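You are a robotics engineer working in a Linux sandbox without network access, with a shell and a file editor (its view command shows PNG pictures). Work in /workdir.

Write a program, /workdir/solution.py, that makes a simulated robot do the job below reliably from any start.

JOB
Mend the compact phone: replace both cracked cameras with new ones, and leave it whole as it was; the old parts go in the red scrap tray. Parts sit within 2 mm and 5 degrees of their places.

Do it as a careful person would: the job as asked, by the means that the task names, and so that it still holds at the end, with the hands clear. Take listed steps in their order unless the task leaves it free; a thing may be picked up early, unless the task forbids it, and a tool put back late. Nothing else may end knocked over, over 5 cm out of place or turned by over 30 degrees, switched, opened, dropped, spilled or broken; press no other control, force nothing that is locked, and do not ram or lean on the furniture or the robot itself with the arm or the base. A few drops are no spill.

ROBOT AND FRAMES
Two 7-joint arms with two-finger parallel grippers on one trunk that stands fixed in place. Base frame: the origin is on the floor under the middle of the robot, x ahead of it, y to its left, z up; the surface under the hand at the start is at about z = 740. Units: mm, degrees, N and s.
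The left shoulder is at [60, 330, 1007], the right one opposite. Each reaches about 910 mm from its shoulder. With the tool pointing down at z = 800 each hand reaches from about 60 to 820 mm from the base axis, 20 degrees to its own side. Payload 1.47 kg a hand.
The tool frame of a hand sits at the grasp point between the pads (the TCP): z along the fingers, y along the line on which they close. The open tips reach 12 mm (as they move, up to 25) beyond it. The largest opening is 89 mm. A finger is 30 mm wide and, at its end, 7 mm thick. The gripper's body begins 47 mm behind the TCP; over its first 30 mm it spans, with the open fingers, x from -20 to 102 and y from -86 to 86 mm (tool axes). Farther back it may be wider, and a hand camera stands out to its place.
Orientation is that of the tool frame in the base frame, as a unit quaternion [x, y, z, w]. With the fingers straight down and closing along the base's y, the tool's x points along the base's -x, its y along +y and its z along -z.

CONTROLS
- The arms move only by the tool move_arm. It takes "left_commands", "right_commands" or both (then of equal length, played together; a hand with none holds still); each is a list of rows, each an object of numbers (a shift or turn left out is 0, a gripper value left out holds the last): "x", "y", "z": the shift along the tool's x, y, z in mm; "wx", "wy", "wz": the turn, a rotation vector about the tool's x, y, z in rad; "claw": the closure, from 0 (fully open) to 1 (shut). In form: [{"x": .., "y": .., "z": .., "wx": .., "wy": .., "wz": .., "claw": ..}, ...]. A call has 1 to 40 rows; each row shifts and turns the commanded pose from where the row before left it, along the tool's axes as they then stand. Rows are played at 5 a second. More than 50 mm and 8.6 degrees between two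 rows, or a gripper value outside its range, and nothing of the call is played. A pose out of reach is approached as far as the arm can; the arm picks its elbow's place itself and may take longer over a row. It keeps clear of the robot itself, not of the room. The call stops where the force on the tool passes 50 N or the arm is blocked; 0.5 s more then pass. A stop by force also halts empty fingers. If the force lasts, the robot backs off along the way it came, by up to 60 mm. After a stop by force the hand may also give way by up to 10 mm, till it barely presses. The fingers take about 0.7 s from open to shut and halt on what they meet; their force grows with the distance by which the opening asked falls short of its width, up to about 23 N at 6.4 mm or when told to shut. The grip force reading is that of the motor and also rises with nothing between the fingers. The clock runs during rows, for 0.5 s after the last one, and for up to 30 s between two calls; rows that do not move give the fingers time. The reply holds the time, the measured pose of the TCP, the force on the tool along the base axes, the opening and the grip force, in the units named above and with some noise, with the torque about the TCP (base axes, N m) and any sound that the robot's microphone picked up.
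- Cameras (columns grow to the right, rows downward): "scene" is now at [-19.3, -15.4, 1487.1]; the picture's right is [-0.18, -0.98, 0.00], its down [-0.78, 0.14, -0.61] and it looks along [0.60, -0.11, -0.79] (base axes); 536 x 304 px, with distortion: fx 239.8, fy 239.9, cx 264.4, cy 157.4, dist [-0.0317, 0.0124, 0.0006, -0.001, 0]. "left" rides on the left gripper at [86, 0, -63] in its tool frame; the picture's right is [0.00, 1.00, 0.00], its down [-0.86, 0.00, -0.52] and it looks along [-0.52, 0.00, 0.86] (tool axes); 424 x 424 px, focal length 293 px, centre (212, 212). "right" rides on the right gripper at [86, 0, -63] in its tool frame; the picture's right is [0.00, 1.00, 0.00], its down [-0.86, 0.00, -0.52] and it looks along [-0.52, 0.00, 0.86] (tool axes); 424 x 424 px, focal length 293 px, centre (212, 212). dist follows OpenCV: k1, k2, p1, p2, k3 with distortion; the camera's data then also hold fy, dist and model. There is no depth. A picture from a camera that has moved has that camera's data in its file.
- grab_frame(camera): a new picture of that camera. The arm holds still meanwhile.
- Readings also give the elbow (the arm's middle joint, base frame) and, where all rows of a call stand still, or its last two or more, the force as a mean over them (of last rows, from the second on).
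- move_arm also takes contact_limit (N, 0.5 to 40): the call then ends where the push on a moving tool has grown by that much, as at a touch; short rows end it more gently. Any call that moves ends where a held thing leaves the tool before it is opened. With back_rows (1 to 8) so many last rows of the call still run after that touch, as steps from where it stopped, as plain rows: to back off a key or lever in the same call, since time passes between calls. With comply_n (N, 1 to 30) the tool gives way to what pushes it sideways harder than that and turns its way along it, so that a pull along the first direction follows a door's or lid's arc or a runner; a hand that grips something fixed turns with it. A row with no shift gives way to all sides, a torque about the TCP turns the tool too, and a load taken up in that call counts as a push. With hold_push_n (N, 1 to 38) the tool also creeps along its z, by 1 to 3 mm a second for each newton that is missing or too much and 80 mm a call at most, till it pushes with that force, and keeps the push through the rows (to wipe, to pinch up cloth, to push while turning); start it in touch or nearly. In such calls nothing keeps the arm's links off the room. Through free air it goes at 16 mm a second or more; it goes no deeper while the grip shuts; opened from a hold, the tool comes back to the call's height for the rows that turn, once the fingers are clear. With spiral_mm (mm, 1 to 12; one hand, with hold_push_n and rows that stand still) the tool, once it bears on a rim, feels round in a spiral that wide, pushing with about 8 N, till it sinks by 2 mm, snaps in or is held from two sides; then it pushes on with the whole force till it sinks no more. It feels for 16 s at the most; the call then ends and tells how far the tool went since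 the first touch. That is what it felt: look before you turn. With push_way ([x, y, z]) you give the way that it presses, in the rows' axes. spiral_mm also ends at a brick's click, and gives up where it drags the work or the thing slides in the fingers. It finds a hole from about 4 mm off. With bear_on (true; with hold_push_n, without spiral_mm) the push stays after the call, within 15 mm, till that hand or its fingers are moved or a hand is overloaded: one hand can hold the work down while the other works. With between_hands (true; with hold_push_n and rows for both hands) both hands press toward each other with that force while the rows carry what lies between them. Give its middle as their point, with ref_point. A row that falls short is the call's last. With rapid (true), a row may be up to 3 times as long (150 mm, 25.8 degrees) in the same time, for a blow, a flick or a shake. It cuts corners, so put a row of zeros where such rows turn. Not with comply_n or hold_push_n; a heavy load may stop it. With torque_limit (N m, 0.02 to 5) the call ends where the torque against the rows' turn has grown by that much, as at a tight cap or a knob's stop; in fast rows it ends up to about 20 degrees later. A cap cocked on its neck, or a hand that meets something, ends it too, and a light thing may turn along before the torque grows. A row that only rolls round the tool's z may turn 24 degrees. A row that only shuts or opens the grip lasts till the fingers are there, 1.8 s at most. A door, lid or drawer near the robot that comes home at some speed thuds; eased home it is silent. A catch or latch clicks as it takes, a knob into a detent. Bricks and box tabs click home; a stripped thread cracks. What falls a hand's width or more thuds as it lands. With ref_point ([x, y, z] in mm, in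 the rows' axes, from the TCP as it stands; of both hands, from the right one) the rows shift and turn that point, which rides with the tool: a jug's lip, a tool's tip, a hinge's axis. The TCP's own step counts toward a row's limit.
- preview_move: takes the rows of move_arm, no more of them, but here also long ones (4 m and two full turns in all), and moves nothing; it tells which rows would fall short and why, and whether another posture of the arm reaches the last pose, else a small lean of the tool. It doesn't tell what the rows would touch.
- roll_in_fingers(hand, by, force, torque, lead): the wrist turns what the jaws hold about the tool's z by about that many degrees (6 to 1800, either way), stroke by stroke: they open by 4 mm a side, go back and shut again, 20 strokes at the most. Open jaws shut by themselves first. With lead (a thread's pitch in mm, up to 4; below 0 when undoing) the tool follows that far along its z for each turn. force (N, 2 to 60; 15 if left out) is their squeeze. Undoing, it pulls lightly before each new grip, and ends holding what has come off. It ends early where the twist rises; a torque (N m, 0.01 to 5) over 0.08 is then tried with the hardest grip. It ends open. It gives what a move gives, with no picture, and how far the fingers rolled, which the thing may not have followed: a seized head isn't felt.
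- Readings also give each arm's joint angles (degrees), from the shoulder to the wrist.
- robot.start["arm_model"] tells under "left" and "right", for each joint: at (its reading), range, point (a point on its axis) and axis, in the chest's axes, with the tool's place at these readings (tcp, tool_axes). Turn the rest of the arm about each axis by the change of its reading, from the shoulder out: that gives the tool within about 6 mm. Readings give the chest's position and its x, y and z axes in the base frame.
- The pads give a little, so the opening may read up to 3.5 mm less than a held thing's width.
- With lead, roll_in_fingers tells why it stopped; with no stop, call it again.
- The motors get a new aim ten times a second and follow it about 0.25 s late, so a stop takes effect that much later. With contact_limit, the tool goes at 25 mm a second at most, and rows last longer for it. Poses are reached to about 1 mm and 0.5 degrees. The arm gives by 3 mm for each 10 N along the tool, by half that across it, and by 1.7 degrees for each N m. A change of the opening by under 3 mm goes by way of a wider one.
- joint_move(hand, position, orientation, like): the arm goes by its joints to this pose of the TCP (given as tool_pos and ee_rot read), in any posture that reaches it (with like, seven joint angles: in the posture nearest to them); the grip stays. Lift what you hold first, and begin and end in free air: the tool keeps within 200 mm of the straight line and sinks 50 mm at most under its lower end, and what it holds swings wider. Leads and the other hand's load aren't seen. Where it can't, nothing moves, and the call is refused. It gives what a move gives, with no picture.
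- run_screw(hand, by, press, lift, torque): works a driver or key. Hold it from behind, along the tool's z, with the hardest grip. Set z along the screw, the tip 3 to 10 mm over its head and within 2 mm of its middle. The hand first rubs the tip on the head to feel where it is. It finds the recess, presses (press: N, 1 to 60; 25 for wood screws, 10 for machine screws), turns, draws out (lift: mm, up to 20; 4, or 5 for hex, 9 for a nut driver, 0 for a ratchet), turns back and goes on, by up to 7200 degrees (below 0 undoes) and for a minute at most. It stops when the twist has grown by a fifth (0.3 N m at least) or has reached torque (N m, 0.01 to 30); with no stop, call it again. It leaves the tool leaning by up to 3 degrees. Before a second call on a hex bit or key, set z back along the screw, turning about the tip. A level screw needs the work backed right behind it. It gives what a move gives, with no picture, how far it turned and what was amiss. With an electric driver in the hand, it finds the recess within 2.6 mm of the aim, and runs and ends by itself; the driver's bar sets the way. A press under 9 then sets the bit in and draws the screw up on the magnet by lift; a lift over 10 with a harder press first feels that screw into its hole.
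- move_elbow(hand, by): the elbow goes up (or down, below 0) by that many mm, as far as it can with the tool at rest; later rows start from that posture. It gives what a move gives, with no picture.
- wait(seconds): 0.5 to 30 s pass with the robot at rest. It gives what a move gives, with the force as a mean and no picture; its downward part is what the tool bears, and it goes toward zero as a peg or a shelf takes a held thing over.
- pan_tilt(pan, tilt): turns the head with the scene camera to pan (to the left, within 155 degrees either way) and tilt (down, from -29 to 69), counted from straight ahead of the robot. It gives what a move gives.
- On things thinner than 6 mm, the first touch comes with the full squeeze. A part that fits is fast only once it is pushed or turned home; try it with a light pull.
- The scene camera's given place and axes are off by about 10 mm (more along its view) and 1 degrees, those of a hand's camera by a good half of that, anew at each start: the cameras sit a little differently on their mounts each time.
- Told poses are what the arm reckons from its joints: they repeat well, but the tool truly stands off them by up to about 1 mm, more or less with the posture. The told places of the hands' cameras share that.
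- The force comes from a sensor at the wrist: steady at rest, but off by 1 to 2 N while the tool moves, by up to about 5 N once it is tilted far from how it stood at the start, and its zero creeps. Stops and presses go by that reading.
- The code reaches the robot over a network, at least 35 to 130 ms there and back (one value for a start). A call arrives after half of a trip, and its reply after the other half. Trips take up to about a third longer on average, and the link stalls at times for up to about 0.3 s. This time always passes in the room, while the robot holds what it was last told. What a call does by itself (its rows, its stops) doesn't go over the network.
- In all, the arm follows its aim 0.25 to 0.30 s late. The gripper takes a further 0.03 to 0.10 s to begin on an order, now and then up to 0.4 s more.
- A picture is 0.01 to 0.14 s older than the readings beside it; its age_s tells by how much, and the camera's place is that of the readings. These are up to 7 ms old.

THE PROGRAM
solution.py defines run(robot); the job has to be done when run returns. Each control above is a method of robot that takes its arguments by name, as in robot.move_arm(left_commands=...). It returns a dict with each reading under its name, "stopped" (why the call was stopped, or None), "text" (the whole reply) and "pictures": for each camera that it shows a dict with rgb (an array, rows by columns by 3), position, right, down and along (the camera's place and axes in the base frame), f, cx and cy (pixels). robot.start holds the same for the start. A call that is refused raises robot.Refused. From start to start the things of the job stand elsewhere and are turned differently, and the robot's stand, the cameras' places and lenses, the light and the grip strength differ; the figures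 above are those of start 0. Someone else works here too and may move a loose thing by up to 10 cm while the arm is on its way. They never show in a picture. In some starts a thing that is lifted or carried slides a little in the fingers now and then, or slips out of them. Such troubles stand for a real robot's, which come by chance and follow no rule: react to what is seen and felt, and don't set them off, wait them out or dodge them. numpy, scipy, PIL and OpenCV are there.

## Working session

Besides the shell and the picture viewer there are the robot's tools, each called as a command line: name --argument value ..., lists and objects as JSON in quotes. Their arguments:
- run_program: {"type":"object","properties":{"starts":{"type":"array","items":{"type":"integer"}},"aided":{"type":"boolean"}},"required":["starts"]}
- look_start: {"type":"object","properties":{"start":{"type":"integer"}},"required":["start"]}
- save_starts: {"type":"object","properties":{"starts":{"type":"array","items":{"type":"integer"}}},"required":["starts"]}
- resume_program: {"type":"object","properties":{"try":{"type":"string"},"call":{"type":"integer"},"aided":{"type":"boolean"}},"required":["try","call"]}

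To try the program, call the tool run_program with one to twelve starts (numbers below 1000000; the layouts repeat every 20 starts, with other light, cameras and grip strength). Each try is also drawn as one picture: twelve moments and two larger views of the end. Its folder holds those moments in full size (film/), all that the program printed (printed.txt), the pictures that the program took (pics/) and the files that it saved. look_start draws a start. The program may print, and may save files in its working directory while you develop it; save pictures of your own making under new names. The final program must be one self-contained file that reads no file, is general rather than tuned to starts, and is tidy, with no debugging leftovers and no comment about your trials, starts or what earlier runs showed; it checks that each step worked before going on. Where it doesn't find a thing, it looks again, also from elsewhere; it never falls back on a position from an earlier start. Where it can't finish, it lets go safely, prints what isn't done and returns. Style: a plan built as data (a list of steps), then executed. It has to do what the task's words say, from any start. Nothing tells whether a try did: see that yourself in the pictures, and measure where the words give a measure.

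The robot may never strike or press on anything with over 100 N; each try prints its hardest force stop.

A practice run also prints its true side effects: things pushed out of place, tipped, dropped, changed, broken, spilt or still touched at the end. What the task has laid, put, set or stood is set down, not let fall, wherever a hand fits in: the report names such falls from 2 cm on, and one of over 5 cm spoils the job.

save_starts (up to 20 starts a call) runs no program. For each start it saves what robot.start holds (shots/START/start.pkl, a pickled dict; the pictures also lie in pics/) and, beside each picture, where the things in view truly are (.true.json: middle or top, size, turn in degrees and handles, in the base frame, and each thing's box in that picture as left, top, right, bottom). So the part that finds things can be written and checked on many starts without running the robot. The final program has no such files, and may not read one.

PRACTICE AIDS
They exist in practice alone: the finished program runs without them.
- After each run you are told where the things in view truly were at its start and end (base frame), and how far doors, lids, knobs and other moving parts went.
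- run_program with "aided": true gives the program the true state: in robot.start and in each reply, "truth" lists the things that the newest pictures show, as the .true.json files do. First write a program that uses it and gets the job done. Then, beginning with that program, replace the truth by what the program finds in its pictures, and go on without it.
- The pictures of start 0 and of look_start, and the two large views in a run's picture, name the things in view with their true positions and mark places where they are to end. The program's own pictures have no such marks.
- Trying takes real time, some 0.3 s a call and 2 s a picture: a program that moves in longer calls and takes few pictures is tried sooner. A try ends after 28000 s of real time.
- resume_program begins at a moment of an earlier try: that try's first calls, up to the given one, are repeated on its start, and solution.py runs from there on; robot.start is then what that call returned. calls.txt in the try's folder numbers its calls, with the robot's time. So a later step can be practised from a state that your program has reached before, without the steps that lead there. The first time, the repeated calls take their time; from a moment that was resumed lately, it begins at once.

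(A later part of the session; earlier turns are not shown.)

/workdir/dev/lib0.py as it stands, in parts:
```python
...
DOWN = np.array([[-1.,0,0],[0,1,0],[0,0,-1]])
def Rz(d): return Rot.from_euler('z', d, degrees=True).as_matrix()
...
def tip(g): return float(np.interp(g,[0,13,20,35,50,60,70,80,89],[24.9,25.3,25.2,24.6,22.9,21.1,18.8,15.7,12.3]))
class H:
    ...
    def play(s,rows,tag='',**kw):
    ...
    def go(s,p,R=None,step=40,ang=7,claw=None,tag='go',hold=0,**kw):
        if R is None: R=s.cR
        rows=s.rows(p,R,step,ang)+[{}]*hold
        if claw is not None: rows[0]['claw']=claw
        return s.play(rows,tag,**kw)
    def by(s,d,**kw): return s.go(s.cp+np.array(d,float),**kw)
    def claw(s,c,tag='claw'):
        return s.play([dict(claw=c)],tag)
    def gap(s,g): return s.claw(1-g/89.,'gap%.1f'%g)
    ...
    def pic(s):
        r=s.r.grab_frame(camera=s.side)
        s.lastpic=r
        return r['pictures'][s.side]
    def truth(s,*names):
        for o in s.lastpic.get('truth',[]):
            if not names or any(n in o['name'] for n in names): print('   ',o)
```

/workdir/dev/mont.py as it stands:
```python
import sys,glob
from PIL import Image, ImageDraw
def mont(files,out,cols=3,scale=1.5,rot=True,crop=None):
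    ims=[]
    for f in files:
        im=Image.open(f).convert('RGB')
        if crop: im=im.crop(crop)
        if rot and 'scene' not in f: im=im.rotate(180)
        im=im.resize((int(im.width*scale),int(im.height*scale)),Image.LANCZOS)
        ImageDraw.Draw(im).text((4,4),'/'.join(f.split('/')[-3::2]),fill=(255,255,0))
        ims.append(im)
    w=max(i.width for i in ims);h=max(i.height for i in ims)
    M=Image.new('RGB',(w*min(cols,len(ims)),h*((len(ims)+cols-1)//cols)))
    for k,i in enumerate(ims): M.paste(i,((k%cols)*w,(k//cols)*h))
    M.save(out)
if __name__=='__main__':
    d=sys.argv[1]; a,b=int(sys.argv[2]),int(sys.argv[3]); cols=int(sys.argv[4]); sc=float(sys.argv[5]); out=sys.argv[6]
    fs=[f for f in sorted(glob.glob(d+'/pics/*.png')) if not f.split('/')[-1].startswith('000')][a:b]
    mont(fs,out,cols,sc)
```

```bash
cd /workdir; cut -c1-170 runs/007_start4/printed.txt | awk '!/^    /||!s[$0]++' | head -44; ls runs/007_start4/pics/*.png | wc -l; tail -3 runs/007_start4/calls.txt; python3 dev/mont.py runs/007_start4 1 17 4 1 pics/m2.png;  python3 dev/mont.py runs/007_start4 -8 100 3 1.5 pics/m3.png
```

```text
r go t=97.2 [ 617.5 -100.9  849.6] [  0.     0.16 -89.84] F [0.2, -0.2, -0.1] T [0.02, 0.02, -0.01] gap 18.4 0.1  
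r go t=98.9 [ 616.9 -101.6  802.7] [  0.     0.16 -89.84] F [0.1, -0.4, 0.3] T [0.06, 0.01, -0.01] gap 18.4 0.0  
r go t=102.8 [ 617.  -101.3  793.7] [  0.     0.   -89.84] F [0.0, 0.0, 0.8] T [-0.01, -0.01, -0.01] gap 18.4 0.0 stopped in row 16 (right hand): the force on the tool ch
r go t=103.7 [ 617.6 -101.4  801.5] [  0.08   0.08 -89.84] F [0.2, 0.2, -0.1] T [-0.02, 0.02, 0.0] gap 18.4 0.2  
r go t=104.9 [ 616.6 -102.3  793.8] [  0.     0.   -89.84] F [0.3, -0.1, 0.7] T [0.01, 0.02, 0.0] gap 18.4 0.0  
r claw t=106.0 [ 616.8 -102.2  793.9] [  0.     0.16 -89.84] F [0.6, -0.3, 0.6] T [0.05, -0.02, 0.02] gap 13.2 27.7  
r  t=107.0 [ 616.6 -102.4  795.1] [  0.08   0.08 -89.84] F [-0.3, -0.2, 3.0] T [0.01, 0.07, -0.01] gap 10.8 28.3  
r pull t=108.3 [ 616.5 -102.4  795.1] [  0.08   0.08 -89.84] F [-0.2, -0.4, 3.1] T [0.0, 0.07, 0.02] gap 10.8 27.5  
r pull t=109.5 [ 616.7 -102.4  795.5] [  0.     0.16 -89.84] F [0.7, 0.3, 0.9] T [-0.04, 0.05, 0.0] gap 8.8 28.0  
r pull t=110.8 [ 616.7 -102.4  795.5] [  0.     0.   -89.84] F [1.3, 0.3, -2.2] T [-0.02, 0.02, 0.0] gap 8.8 27.7  
r go t=112.0 [ 617.  -102.   826.6] [  0.     0.   -89.84] F [0.2, -0.3, 0.0] T [0.04, 0.02, -0.01] gap 8.8 27.9  ['heard: pop']
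    {'name': 'cracked camera', 'centre': [617.0, -98.0, 802.0], 'size': [22.0, 13.0, 9.0], 'yaw': -90.0, 'tilt': 0, 'foot_top_z': [797.0, 806.0]}
    {'name': 'cracked camera', 'centre': [643.0, -97.0, 771.0], 'size': [22.0, 13.0, 9.0], 'yaw': -90.0, 'tilt': 0, 'foot_top_z': [766.0, 775.0]}
r go t=114.2 [660.4  99.9 829.7] [ -0.11  19.7  -89.69] F [0.2, -0.2, -0.2] T [0.0, 0.02, 0.02] gap 8.8 27.4  
r go t=116.2 [658.3 158.9 799. ] [  0.04  19.87 -89.75] F [0.4, -0.3, 0.1] T [0.02, 0.04, 0.03] gap 8.8 27.5  
r go t=120.9 [659.4 159.  773.8] [  0.04  20.03 -89.75] F [0.1, -0.4, 0.7] T [0.01, 0.02, 0.02] gap 8.8 28.0 stopped in row 20 (right hand): the force on the tool changed
    {'name': 'cracked camera', 'centre': [660.0, 172.0, 752.0], 'size': [22.0, 13.0, 9.0], 'yaw': -90.0, 'tilt': 20, 'foot_top_z': [744.0, 760.0]}
r gap25.0 t=122.2 [659.3 159.  773.6] [  0.04  20.03 -89.75] F [0.0, 0.3, -0.1] T [-0.06, 0.01, 0.02] gap 25.2 0.1  
    {'name': 'cracked camera', 'centre': [660.0, 174.0, 748.0], 'size': [22.0, 13.0, 9.0], 'yaw': -90.0, 'tilt': 0, 'foot_top_z': [744.0, 753.0]}
r go t=123.3 [659.1 158.8 822.8] [  0.1   19.95 -89.9 ] F [0.1, -0.3, 0.3] T [0.01, 0.02, 0.03] gap 25.2 0.0  
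r go t=126.0 [ 643.8 -101.4  849.7] [  0.32   0.32 -89.84] F [0.5, 0.2, -0.4] T [-0.03, 0.07, 0.0] gap 19.2 0.1  
r go t=127.6 [ 643.7 -101.3  802.4] [  0.08   0.24 -89.84] F [0.3, -0.3, -0.1] T [0.04, 0.03, 0.0] gap 19.2 0.0  
r go t=131.2 [ 644.2 -101.3  793.9] [  0.08   0.24 -89.84] F [0.3, -0.7, 0.4] T [0.09, 0.06, 0.0] gap 19.2 0.3 stopped in row 14 (right hand): the force on the tool chang
r go t=132.1 [ 643.6 -101.3  801.9] [  0.08   0.24 -89.84] F [-0.1, -0.5, 0.1] T [0.07, -0.03, 0.0] gap 19.2 0.1  
r go t=133.3 [ 642.7 -101.4  793.8] [  0.08   0.24 -89.84] F [0.8, 0.1, 0.4] T [0.0, 0.1, -0.01] gap 19.2 0.1  
r claw t=134.4 [ 642.7 -101.4  795.5] [  0.24   0.24 -89.84] F [-0.4, -0.7, 3.0] T [0.03, 0.06, 0.0] gap 8.8 27.8  
r  t=135.4 [ 642.8 -101.4  795.5] [  0.08   0.24 -89.84] F [-1.5, -1.1, 3.9] T [0.04, 0.08, 0.0] gap 8.8 27.6  
r pull t=136.7 [ 642.8 -101.4  795.5] [  0.08   0.24 -89.84] F [-0.5, -0.6, 2.8] T [0.04, 0.03, 0.0] gap 8.8 27.9  
r pull t=137.9 [ 642.8 -101.4  795.5] [  0.08   0.24 -89.68] F [0.4, -0.1, 0.5] T [0.03, 0.0, 0.03] gap 8.8 27.5  
r pull t=139.2 [ 642.8 -101.4  795.6] [  0.08   0.24 -89.84] F [1.0, 0.1, -2.2] T [0.04, 0.0, 0.02] gap 8.8 28.0  
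r go t=140.4 [ 642.5 -101.3  826.9] [  0.08   0.24 -89.84] F [0.1, -0.3, -0.1] T [0.04, 0.01, -0.01] gap 8.8 27.8  ['heard: pop']
    {'name': 'cracked camera', 'centre': [643.0, -97.0, 802.0], 'size': [22.0, 13.0, 9.0], 'yaw': -90.0, 'tilt': 0, 'foot_top_z': [797.0, 806.0]}
r go t=142.5 [658.6 100.5 829.9] [ -0.13  19.87 -89.78] F [0.0, -0.2, 0.1] T [0.0, 0.0, 0.02] gap 8.8 28.2  
r go t=143.8 [674.1 137.3 811.8] [  0.2   20.04 -89.8 ] F [0.5, 0.2, 0.4] T [-0.06, 0.06, 0.04] gap 8.8 28.3  ['right hand out of reach, approached as far as the arm can:
r go t=150.2 [674.3 137.4 774.4] [  0.29  20.12 -89.78] F [0.3, -0.4, 1.4] T [-0.01, 0.03, 0.03] gap 8.8 27.8 stopped in row 27 (right hand): the force on the tool change
    {'name': 'cracked camera', 'centre': [660.0, 173.0, 748.0], 'size': [22.0, 13.0, 9.0], 'yaw': -90.0, 'tilt': 0, 'foot_top_z': [744.0, 753.0]}
    {'name': 'cracked camera', 'centre': [675.0, 150.0, 752.0], 'size': [22.0, 13.0, 9.0], 'yaw': -90.0, 'tilt': 20, 'foot_top_z': [744.0, 760.0]}
r gap25.0 t=151.6 [674.3 137.4 774.3] [  0.29  20.12 -89.78] F [0.2, -0.3, 0.6] T [0.0, 0.03, 0.03] gap 25.2 0.1  
    {'name': 'cracked camera', 'centre': [675.0, 151.0, 748.0], 'size': [22.0, 13.0, 9.0], 'yaw': -91.0, 'tilt': 0, 'foot_top_z': [744.0, 753.0]}
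r go t=152.8 [673.6 136.9 823.7] [  0.18  20.03 -89.89] F [0.1, -0.2, 0.0] T [0.01, 0.02, 0.02] gap 25.2 0.0  
r go t=155.6 [630.  -58.4 859.6] [ -0.16   0.   -89.92] F [0.5, -0.5, 0.2] T [0.07, 0.05, 0.0] gap 88.8 0.1  
r look t=156.8 [ 629.5 -112.6  816.8] [ -0.16   0.   -89.92] F [0.4, -0.4, 0.1] T [0.05, 0.04, 0.01] gap 88.8 0.1  
    {'name': 'fresh camera', 'centre': [599.0, -277.0, 755.0], 'size': [22.0, 13.0, 9.0], 'yaw': -124.0, 'tilt': 0, 'foot_top_z': [751.0, 760.0]}
    {'name': 'fresh camera', 'centre': [640.0, -305.0, 755.0], 'size': [22.0, 13.0, 9.0], 'yaw': -124.0, 'tilt': 0, 'foot_top_z': [751.0, 760.0]}
24
149 179.7 s move_arm
150 180.9 s move_arm
151 181.0 s grab_frame
```

View /workdir/pics/m2.png

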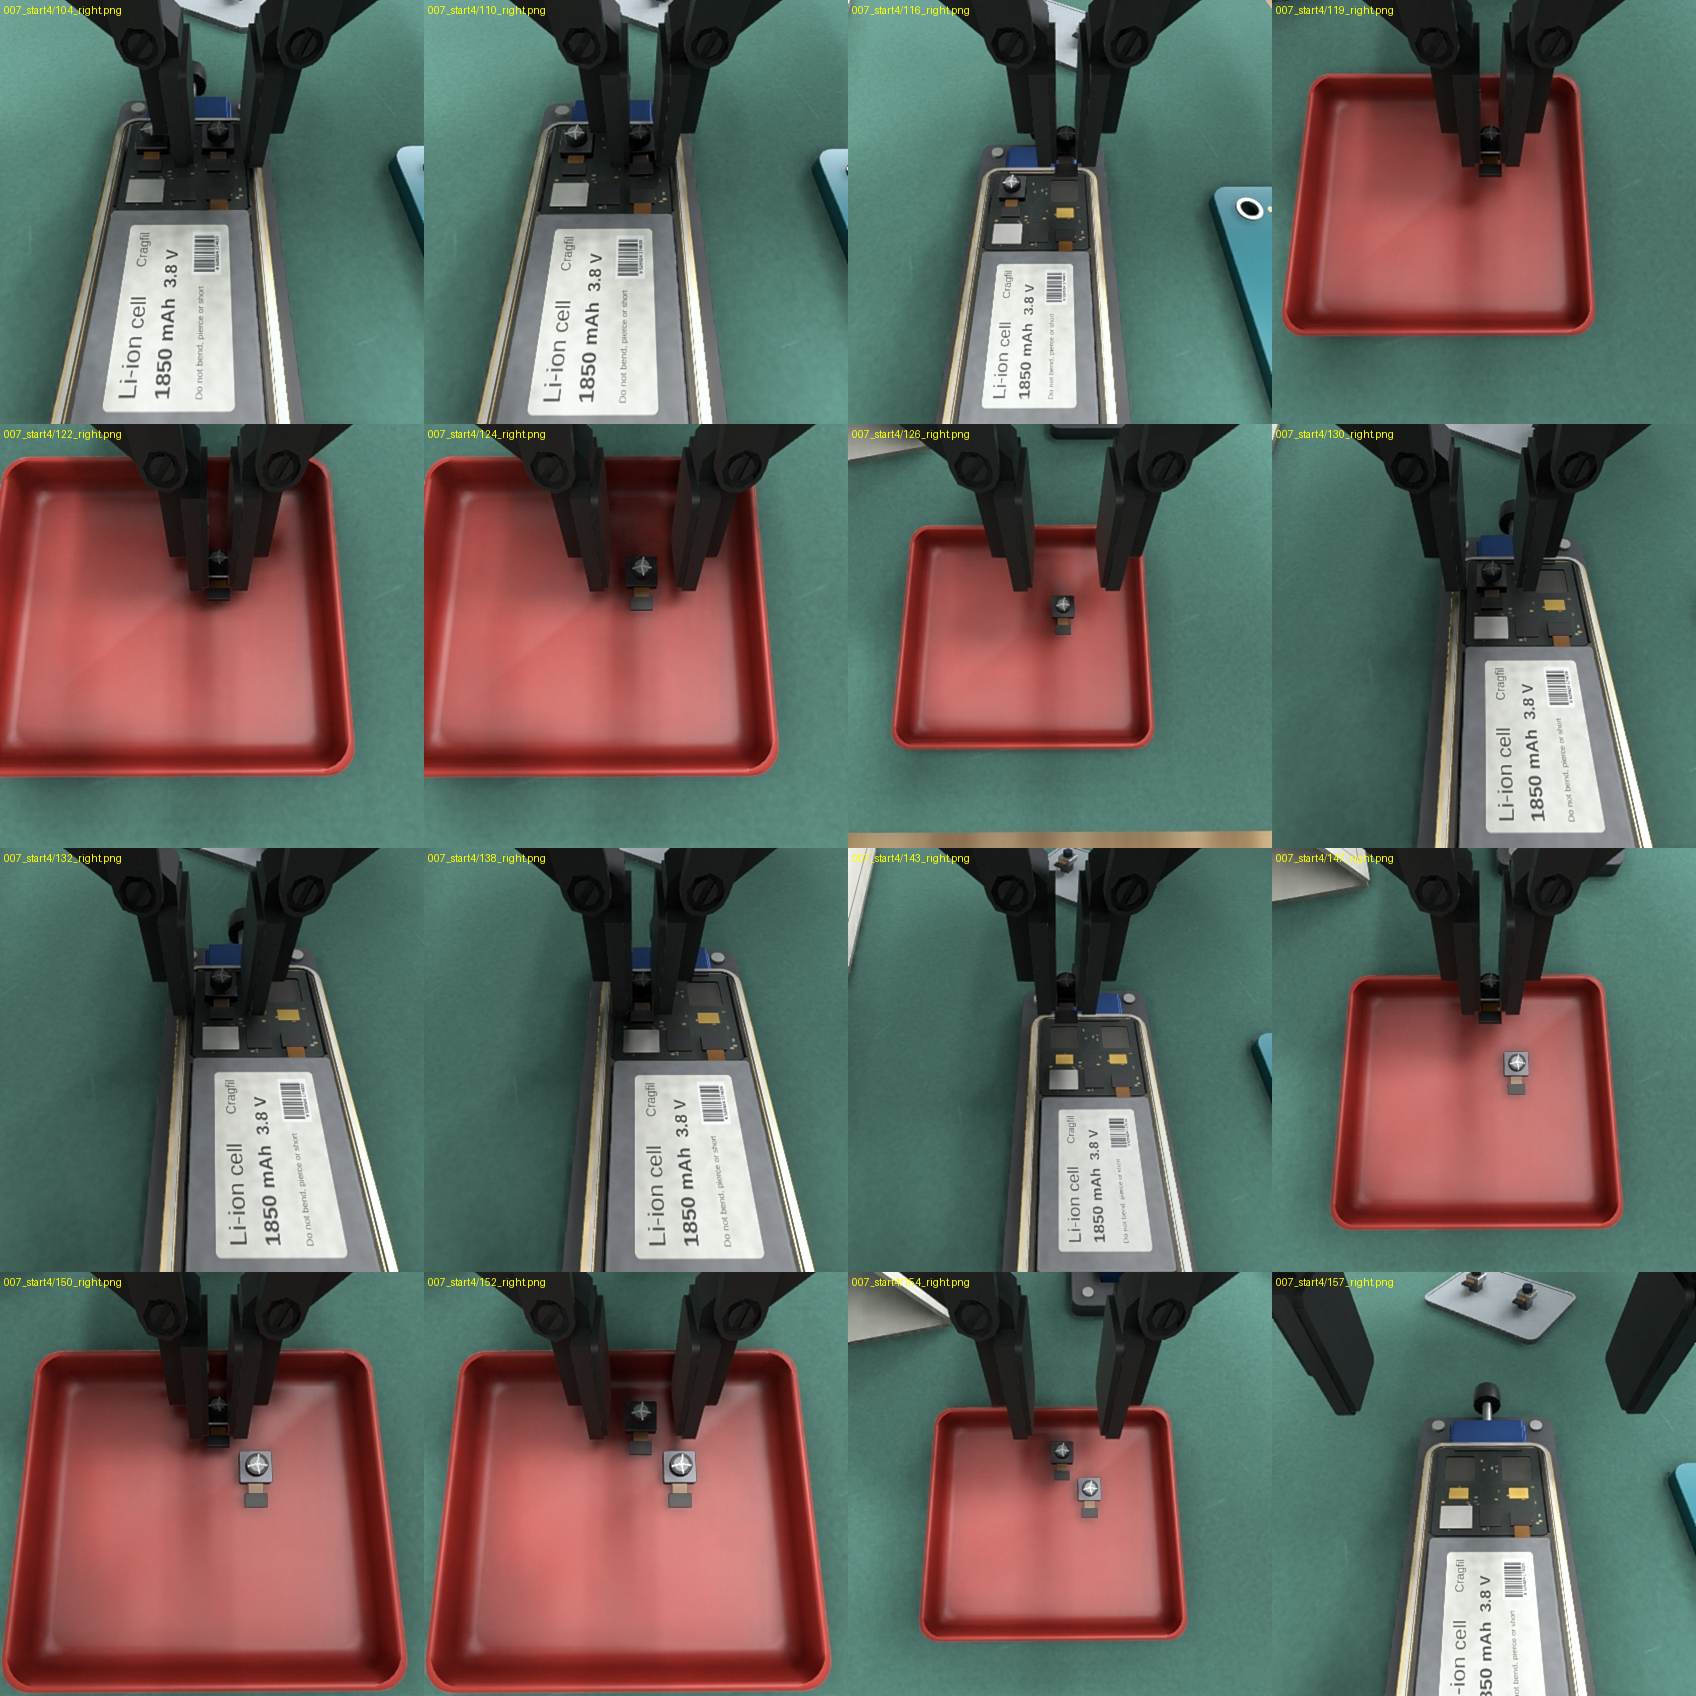

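View /workdir/pics/m3.png

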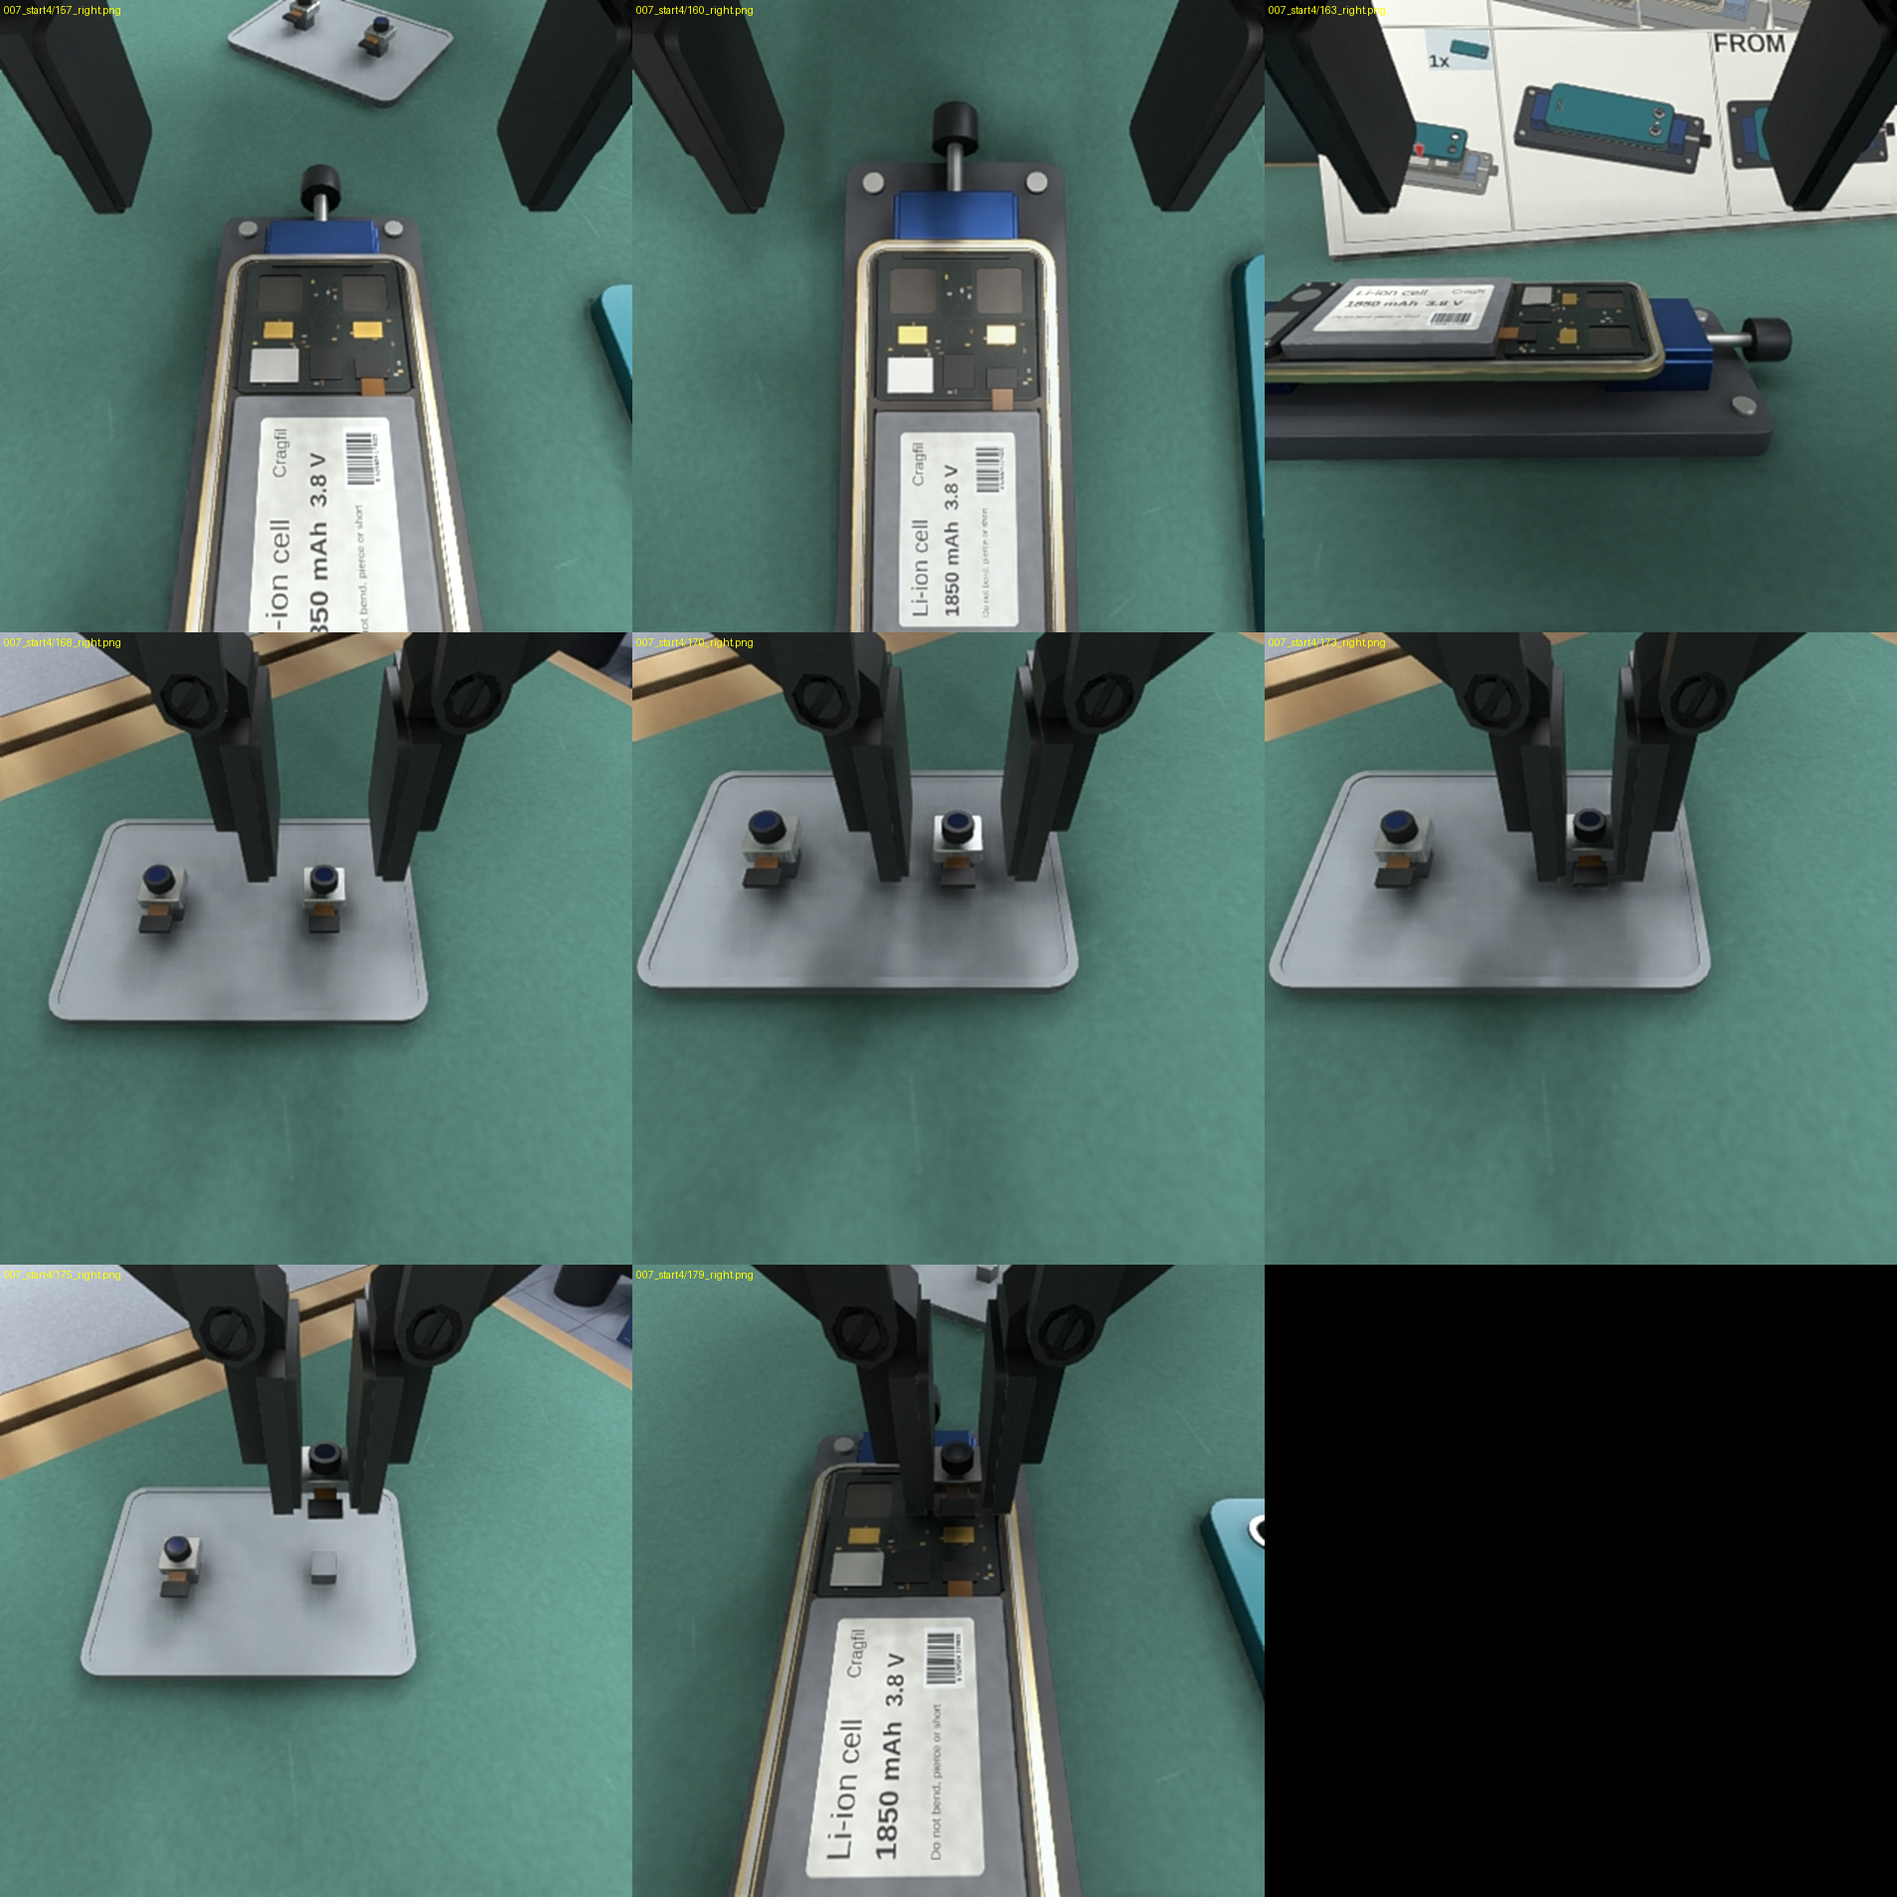

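```bash
cd /workdir; cat > dev/e6.py <<'EOF'
def run(robot):
    h=H(robot,'right')
    R=Rz(-90)@DOWN
    h.go([617,-101.5,797],R,hold=2)
    for i in range(9):
        h.by([0,0,-1.0],hold=2,tag='push')
    h.pic(); h.truth('fresh')
    h.go([617,-101.5,794],R,hold=2)
    h.by([0,0,1.0],hold=2,tag='pull')
    h.gap(19); h.pic(); h.truth('fresh')
    h.by([0,0,15]); h.pic(); h.truth('fresh')
    h.claw(1)
    h.by([0,0,-15],step=0.7,contact_limit=2)
    for i in range(6):
        h.by([0,0,-1.0],hold=2,tag='push')
    h.by([0,0,40]); h.gap(25); h.pic(); h.truth('fresh')
    # second: by the barrel
    c=np.array([640,-305,755.])+Rz(-124)@[4.5,0,0]
    R2=Rz(-124)@DOWN
    h.go([c[0],c[1],850],R2,claw=1-20/89,hold=2)
    h.go([c[0],c[1],755.5+tip(13)],R2,step=20,hold=2); h.pic()
    h.claw(1); h.play([{}]*2); h.pic()
    h.by([0,0,40],step=10); h.pic(); h.truth('fresh')
    h.go([643,-101.5,830],R); 
    h.go([643,-101.5,803],R,hold=2); h.pic(); h.truth('fresh')
    h.go([643,-101.5,798],R,hold=2)
    for i in range(9):
        h.by([0,0,-1.0],hold=2,tag='push')
    h.pic(); h.truth('fresh')
    h.go([643,-101.5,796],R,hold=2)
    h.by([0,0,0.7],hold=2,tag='pull')
    h.gap(16); h.pic(); h.truth('fresh')
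    h.by([0,0,30]); h.pic(); h.truth('fresh')
EOF
cat dev/lib0.py dev/e6.py > solution.py
```

```text
(no output)
```

resume_program --try "runs/007_start4" --call 151 --aided true

```text
start 4: the program ran to its end; ended at 241 s after 56 calls; force stops 0; side effects: none; picture: runs/008_start4/film.png
truly, at the start (base frame, mm): fresh camera middle [599.0, -277.0, 755.0], turned -124.0 degrees; fresh camera middle [640.0, -305.0, 755.0], turned -124.0 degrees; back cover middle [630.0, -50.0, 771.0], turned -90.0 degrees; cracked camera middle [617.0, -97.0, 771.0], turned -90.0 degrees; cracked camera middle [643.0, -97.0, 771.0], turned -90.0 degrees; mend scrap top [680.0, 185.0, 744.0], turned -90.0 degrees; spares board middle [617.0, -295.0, 745.0], turned -124.0 degrees; compact phone leaflet middle [882.0, -130.0, 873.0], turned -78.0 degrees; red scrap tray middle [680.0, 185.0, 750.0], turned -90.0 degrees
truly, at the end (base frame, mm): grey battery middle [630.0, -42.0, 769.0], turned -90.0 degrees; fresh camera middle [617.0, -97.0, 771.0], turned -90.0 degrees; fresh camera middle [645.0, -97.0, 771.0], turned -104.0 degrees; antenna cover middle [420.0, -92.0, 742.0], turned -90.0 degrees; back cover middle [500.0, -50.0, 745.0], turned -90.0 degrees; mend scrap top [669.0, 183.0, 744.0], turned -91.0 degrees; spares board middle [617.0, -295.0, 745.0], turned -124.0 degrees; compact phone leaflet middle [882.0, -130.0, 873.0], turned -78.0 degrees; red scrap tray middle [669.0, 183.0, 750.0], turned -91.0 degrees; front cover middle [538.0, 460.0, 749.0], turned -90.0 degrees; screen window middle [620.0, 428.0, 752.0], turned -90.0 degrees; fascia parts board middle [610.0, 460.0, 745.0], turned -90.0 degrees; number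 keypad middle [620.0, 496.0, 754.0], turned -90.0 degrees; call keypad middle [695.0, 418.0, 754.0], turned -90.0 degrees; small screen middle [695.0, 488.0, 753.0], turned -90.0 degrees
=225.4 [ 642.8 -101.5  797.5] [ -0.    -0.16 -89.84] F [0.1, -0.6, 0.0] T [0.09, 0.0, 0.0] gap 8.4 27.5  
r push t=226.7 [ 642.9 -101.4  797.1] [ -0.    -0.16 -89.84] F [0.2, -0.6, 1.5] T [0.11, -0.01, 0.0] gap 8.4 28.2  
r push t=227.9 [ 643.1 -101.3  797. ] [ -0.    -0.16 -89.84] F [-0.6, -0.9, 3.7] T [0.09, 0.01, 0.01] gap 8.4 27.8  
r push t=229.1 [ 643.8 -101.2  797.1] [  0.16  -0.   -89.84] F [-0.7, -1.0, 4.8] T [0.08, 0.06, 0.01] gap 8.4 27.8  
r push t=230.3 [ 644.  -101.1  797.1] [  0.16  -0.   -89.84] F [-0.4, -1.0, 4.8] T [0.1, 0.03, 0.01] gap 8.4 27.1  
r push t=231.6 [ 644.  -101.3  797.1] [  0.24   0.08 -89.68] F [-0.4, -0.6, 5.9] T [0.1, 0.0, 0.01] gap 8.4 27.4  
r push t=232.8 [ 644.3 -101.   797. ] [  0.32  -0.   -89.84] F [-1.0, -1.1, 7.4] T [0.02, 0.02, 0.0] gap 8.4 27.9  
r push t=234.1 [ 644.3 -101.   796.8] [  0.24   0.08 -89.68] F [-1.9, -1.1, 8.7] T [0.07, 0.06, 0.01] gap 8.4 27.8  ['heard: snap']
r push t=235.3 [ 644.3 -101.   796.7] [  0.24   0.08 -89.68] F [-3.1, -1.7, 10.5] T [0.07, 0.06, 0.03] gap 8.4 28.1  
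r push t=236.5 [ 644.3 -101.   796.7] [  0.24   0.08 -89.68] F [-3.8, -1.8, 11.9] T [0.03, 0.12, 0.02] gap 8.4 28.3  
    {'name': 'fresh camera', 'centre': [617.0, -97.0, 771.0], 'size': [22.0, 13.0, 9.0], 'yaw': -90.0, 'tilt': 0, 'foot_top_z': [766.0, 775.0]}
    {'name': 'fresh camera', 'centre': [645.0, -97.0, 771.0], 'size': [22.0, 13.0, 9.0], 'yaw': -104.0, 'tilt': 0, 'foot_top_z': [767.0, 776.0]}
r go t=237.8 [ 644.2 -101.1  796.6] [  0.24   0.08 -89.68] F [2.6, 1.2, 1.4] T [0.08, -0.06, 0.0] gap 8.4 27.6  
r pull t=239.1 [ 644.2 -101.1  796.7] [  0.16  -0.   -89.68] F [2.7, 1.2, 1.2] T [0.08, -0.04, 0.01] gap 8.4 28.0  
r gap16.0 t=240.1 [ 642.8 -102.2  796.5] [  0.16  -0.   -89.68] F [0.6, -0.1, 0.4] T [0.04, 0.05, 0.01] gap 15.6 0.3  
    {'name': 'fresh camera', 'centre': [617.0, -97.0, 771.0], 'size': [22.0, 13.0, 9.0], 'yaw': -90.0, 'tilt': 0, 'foot_top_z': [766.0, 775.0]}
    {'name': 'fresh camera', 'centre': [645.0, -97.0, 771.0], 'size': [22.0, 13.0, 9.0], 'yaw': -104.0, 'tilt': 0, 'foot_top_z': [767.0, 776.0]}
r go t=241.1 [ 642.9 -101.8  826.6] [  0.16  -0.   -89.84] F [0.2, -0.4, 0.5] T [0.06, 0.01, 0.01] gap 15.6 0.1  
    {'name': 'fresh camera', 'centre': [617.0, -97.0, 771.0], 'size': [22.0, 13.0, 9.0], 'yaw': -90.0, 'tilt': 0, 'foot_top_z': [766.0, 775.0]}
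    {'name': 'fresh camera', 'centre': [645.0, -97.0, 771.0], 'size': [22.0, 13.0, 9.0], 'yaw': -104.0, 'tilt': 0, 'foot_top_z': [767.0, 776.0]}
```

```bash
cd /workdir; cut -c1-170 runs/008_start4/printed.txt | sed "s/'size': [^]]*\], //" | head -48; tail -3 runs/008_start4/calls.txt; python3 -c "
import sys,glob; sys.path.insert(0,'dev')
from mont import mont
mont(sorted(glob.glob('runs/008_start4/pics/*.png'))[1:],'pics/m2.png',4,2.4,crop=(110,190,310,370))"
```

```text
r go t=182.2 [ 616.8 -101.1  797. ] [ -0.08   0.24 -89.68] F [0.5, -0.3, 0.1] T [0.03, 0.06, 0.0] gap 13.2 27.7  
r push t=183.4 [ 616.8 -101.2  796. ] [ -0.08   0.24 -89.68] F [0.3, -0.4, 0.0] T [0.05, 0.03, 0.0] gap 13.2 28.1  
r push t=184.8 [ 616.9 -101.3  795.1] [ -0.08   0.24 -89.68] F [0.5, -0.8, 0.1] T [-0.02, 0.06, 0.0] gap 13.2 27.8  
r push t=186.1 [ 616.8 -101.6  793.8] [ -0.08   0.24 -89.68] F [0.5, -1.0, -0.3] T [0.04, 0.05, 0.01] gap 13.2 27.6  
r push t=187.3 [ 617.  -101.5  793.6] [  0.     0.16 -89.68] F [0.5, -0.5, 1.6] T [0.0, 0.01, 0.0] gap 13.2 27.9  
r push t=188.5 [ 617.  -101.5  793.6] [  0.     0.16 -89.68] F [0.0, -0.6, 2.4] T [0.01, 0.01, 0.02] gap 13.2 27.8  
r push t=189.8 [ 617.  -101.5  793.6] [  0.     0.16 -89.68] F [-0.9, -1.1, 4.1] T [-0.01, 0.02, 0.0] gap 13.2 27.4  
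r push t=191.0 [ 617.2 -101.4  793.6] [  0.08   0.08 -89.84] F [-2.4, -1.8, 7.5] T [-0.01, 0.06, -0.04] gap 13.2 27.8  
r push t=192.2 [ 617.2 -101.4  793.5] [  0.08   0.08 -89.84] F [-2.5, -1.9, 7.4] T [0.0, 0.03, -0.05] gap 13.2 28.3  
r push t=193.5 [ 617.3 -101.3  793.5] [  0.08  -0.08 -89.84] F [-3.8, -2.5, 9.3] T [-0.04, 0.05, -0.06] gap 13.2 27.5  
    {'name': 'fresh camera', 'centre': [617.0, -96.0, 772.0], 'yaw': -89.0, 'tilt': 2, 'foot_top_z': [767.0, 777.0]}
r go t=194.8 [ 617.2 -101.5  793.6] [  0.     0.16 -89.68] F [0.6, -0.8, 0.8] T [0.03, 0.07, 0.01] gap 13.2 28.0  
r pull t=196.0 [ 617.2 -101.7  794.9] [  0.     0.16 -89.68] F [0.4, -0.8, 0.0] T [0.02, 0.08, -0.01] gap 13.2 27.8  
r gap19.0 t=197.0 [ 617.3 -101.6  794.9] [  0.     0.16 -89.68] F [0.6, -0.4, 0.1] T [0.05, 0.07, -0.01] gap 19.2 0.0  
    {'name': 'fresh camera', 'centre': [617.0, -98.0, 772.0], 'yaw': -90.0, 'tilt': 0, 'foot_top_z': [767.0, 776.0]}
r go t=198.0 [ 616.8 -101.1  810.4] [  0.     0.16 -89.68] F [0.1, -0.5, 0.1] T [0.07, 0.0, 0.0] gap 19.2 0.0  
    {'name': 'fresh camera', 'centre': [617.0, -98.0, 772.0], 'yaw': -90.0, 'tilt': 0, 'foot_top_z': [767.0, 776.0]}
r claw t=199.1 [ 617.1 -101.2  810.1] [  0.     0.16 -89.68] F [0.3, -0.4, 0.1] T [0.05, 0.02, 0.0] gap 0.0 21.6  
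r go t=203.3 [ 617.  -101.2  799.5] [  0.     0.16 -89.68] F [0.3, -0.6, 0.6] T [0.09, 0.01, 0.0] gap 0.0 21.8 stopped in row 18 (right hand): the force on the tool chang
r push t=204.6 [ 617.  -101.2  799.5] [  0.     0.16 -89.68] F [-0.1, -0.8, 2.5] T [0.08, 0.04, 0.0] gap 0.0 22.1  
r push t=205.8 [ 617.2 -101.2  799.5] [  0.     0.16 -89.68] F [-0.3, -1.0, 4.0] T [0.07, 0.03, 0.0] gap 0.0 22.0  
r push t=207.0 [ 617.7 -101.3  799.3] [  0.     0.16 -89.68] F [-1.2, -1.7, 6.1] T [0.08, 0.09, 0.0] gap 0.0 21.3  
r push t=208.3 [ 617.7 -101.3  799.3] [  0.16   0.16 -89.68] F [-0.5, -1.5, 6.8] T [0.04, 0.07, 0.01] gap 0.0 21.5  
r push t=209.5 [ 617.8 -101.4  799.3] [  0.16   0.16 -89.68] F [-1.3, -2.1, 8.2] T [0.05, 0.08, 0.03] gap 0.0 22.3  
r push t=210.7 [ 618.  -101.3  799.2] [  0.16   0.16 -89.68] F [-2.1, -2.4, 9.9] T [0.04, 0.13, 0.0] gap 0.0 22.0  
r go t=211.7 [ 617.  -101.3  834.2] [  0.08   0.08 -89.68] F [0.8, -0.4, 0.1] T [0.06, 0.08, 0.0] gap 0.0 21.7  
r gap25.0 t=213.0 [ 616.5 -101.4  833.5] [  0.     0.16 -89.68] F [0.6, -0.5, 0.0] T [0.06, 0.08, 0.0] gap 24.8 0.0  
    {'name': 'fresh camera', 'centre': [617.0, -97.0, 771.0], 'yaw': -90.0, 'tilt': 0, 'foot_top_z': [766.0, 775.0]}
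    {'name': 'fresh camera', 'centre': [640.0, -305.0, 755.0], 'yaw': -124.0, 'tilt': 0, 'foot_top_z': [751.0, 760.0]}
r go t=215.3 [ 637.7 -308.7  849.4] [   0.21    0.15 -123.54] F [-0.1, -0.4, 0.1] T [0.07, -0.03, 0.0] gap 20.0 0.1  
r go t=217.1 [ 637.9 -308.5  780.5] [   0.26   -0.01 -123.54] F [-0.3, -0.4, -0.1] T [0.05, -0.06, 0.0] gap 20.0 0.0  
r claw t=218.2 [ 638.  -308.5  781. ] [   0.21    0.15 -123.54] F [0.1, -0.1, 1.3] T [0.12, 0.05, 0.0] gap 8.4 27.4  
r  t=219.3 [ 638.  -308.5  781. ] [   0.21    0.15 -123.54] F [0.4, -0.4, 1.1] T [0.09, 0.06, 0.0] gap 8.4 28.3  
r go t=220.8 [ 638.5 -309.   820.9] [   0.21    0.15 -123.54] F [0.2, -0.4, -0.1] T [0.05, 0.01, 0.0] gap 8.4 28.3  
    {'name': 'fresh camera', 'centre': [642.0, -306.0, 795.0], 'yaw': -138.0, 'tilt': 1, 'foot_top_z': [791.0, 800.0]}
r go t=222.9 [ 643.  -101.7  829.2] [ -0.    -0.16 -89.68] F [0.0, -0.5, -0.3] T [0.07, -0.01, 0.0] gap 8.4 27.5  
r go t=224.1 [ 642.9 -101.3  802. ] [ -0.    -0.16 -89.68] F [0.1, -0.9, 0.4] T [0.12, 0.0, 0.0] gap 8.4 28.2  
    {'name': 'fresh camera', 'centre': [617.0, -97.0, 771.0], 'yaw': -90.0, 'tilt': 0, 'foot_top_z': [766.0, 775.0]}
    {'name': 'fresh camera', 'centre': [644.0, -97.0, 776.0], 'yaw': -104.0, 'tilt': 1, 'foot_top_z': [772.0, 781.0]}
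r go t=225.4 [ 642.8 -101.5  797.5] [ -0.    -0.16 -89.84] F [0.1, -0.6, 0.0] T [0.09, 0.0, 0.0] gap 8.4 27.5  
r push t=226.7 [ 642.9 -101.4  797.1] [ -0.    -0.16 -89.84] F [0.2, -0.6, 1.5] T [0.11, -0.01, 0.0] gap 8.4 28.2  
r push t=227.9 [ 643.1 -101.3  797. ] [ -0.    -0.16 -89.84] F [-0.6, -0.9, 3.7] T [0.09, 0.01, 0.01] gap 8.4 27.8  
r push t=229.1 [ 643.8 -101.2  797.1] [  0.16  -0.   -89.84] F [-0.7, -1.0, 4.8] T [0.08, 0.06, 0.01] gap 8.4 27.8  
r push t=230.3 [ 644.  -101.1  797.1] [  0.16  -0.   -89.84] F [-0.4, -1.0, 4.8] T [0.1, 0.03, 0.01] gap 8.4 27.1  
r push t=231.6 [ 644.  -101.3  797.1] [  0.24   0.08 -89.68] F [-0.4, -0.6, 5.9] T [0.1, 0.0, 0.01] gap 8.4 27.4  
r push t=232.8 [ 644.3 -101.   797. ] [  0.32  -0.   -89.84] F [-1.0, -1.1, 7.4] T [0.02, 0.02, 0.0] gap 8.4 27.9  
r push t=234.1 [ 644.3 -101.   796.8] [  0.24   0.08 -89.68] F [-1.9, -1.1, 8.7] T [0.07, 0.06, 0.01] gap 8.4 27.8  ['heard: snap']
r push t=235.3 [ 644.3 -101.   796.7] [  0.24   0.08 -89.68] F [-3.1, -1.7, 10.5] T [0.07, 0.06, 0.03] gap 8.4 28.1  
205 240.2 s grab_frame
206 241.1 s move_arm
207 241.2 s grab_frame
```

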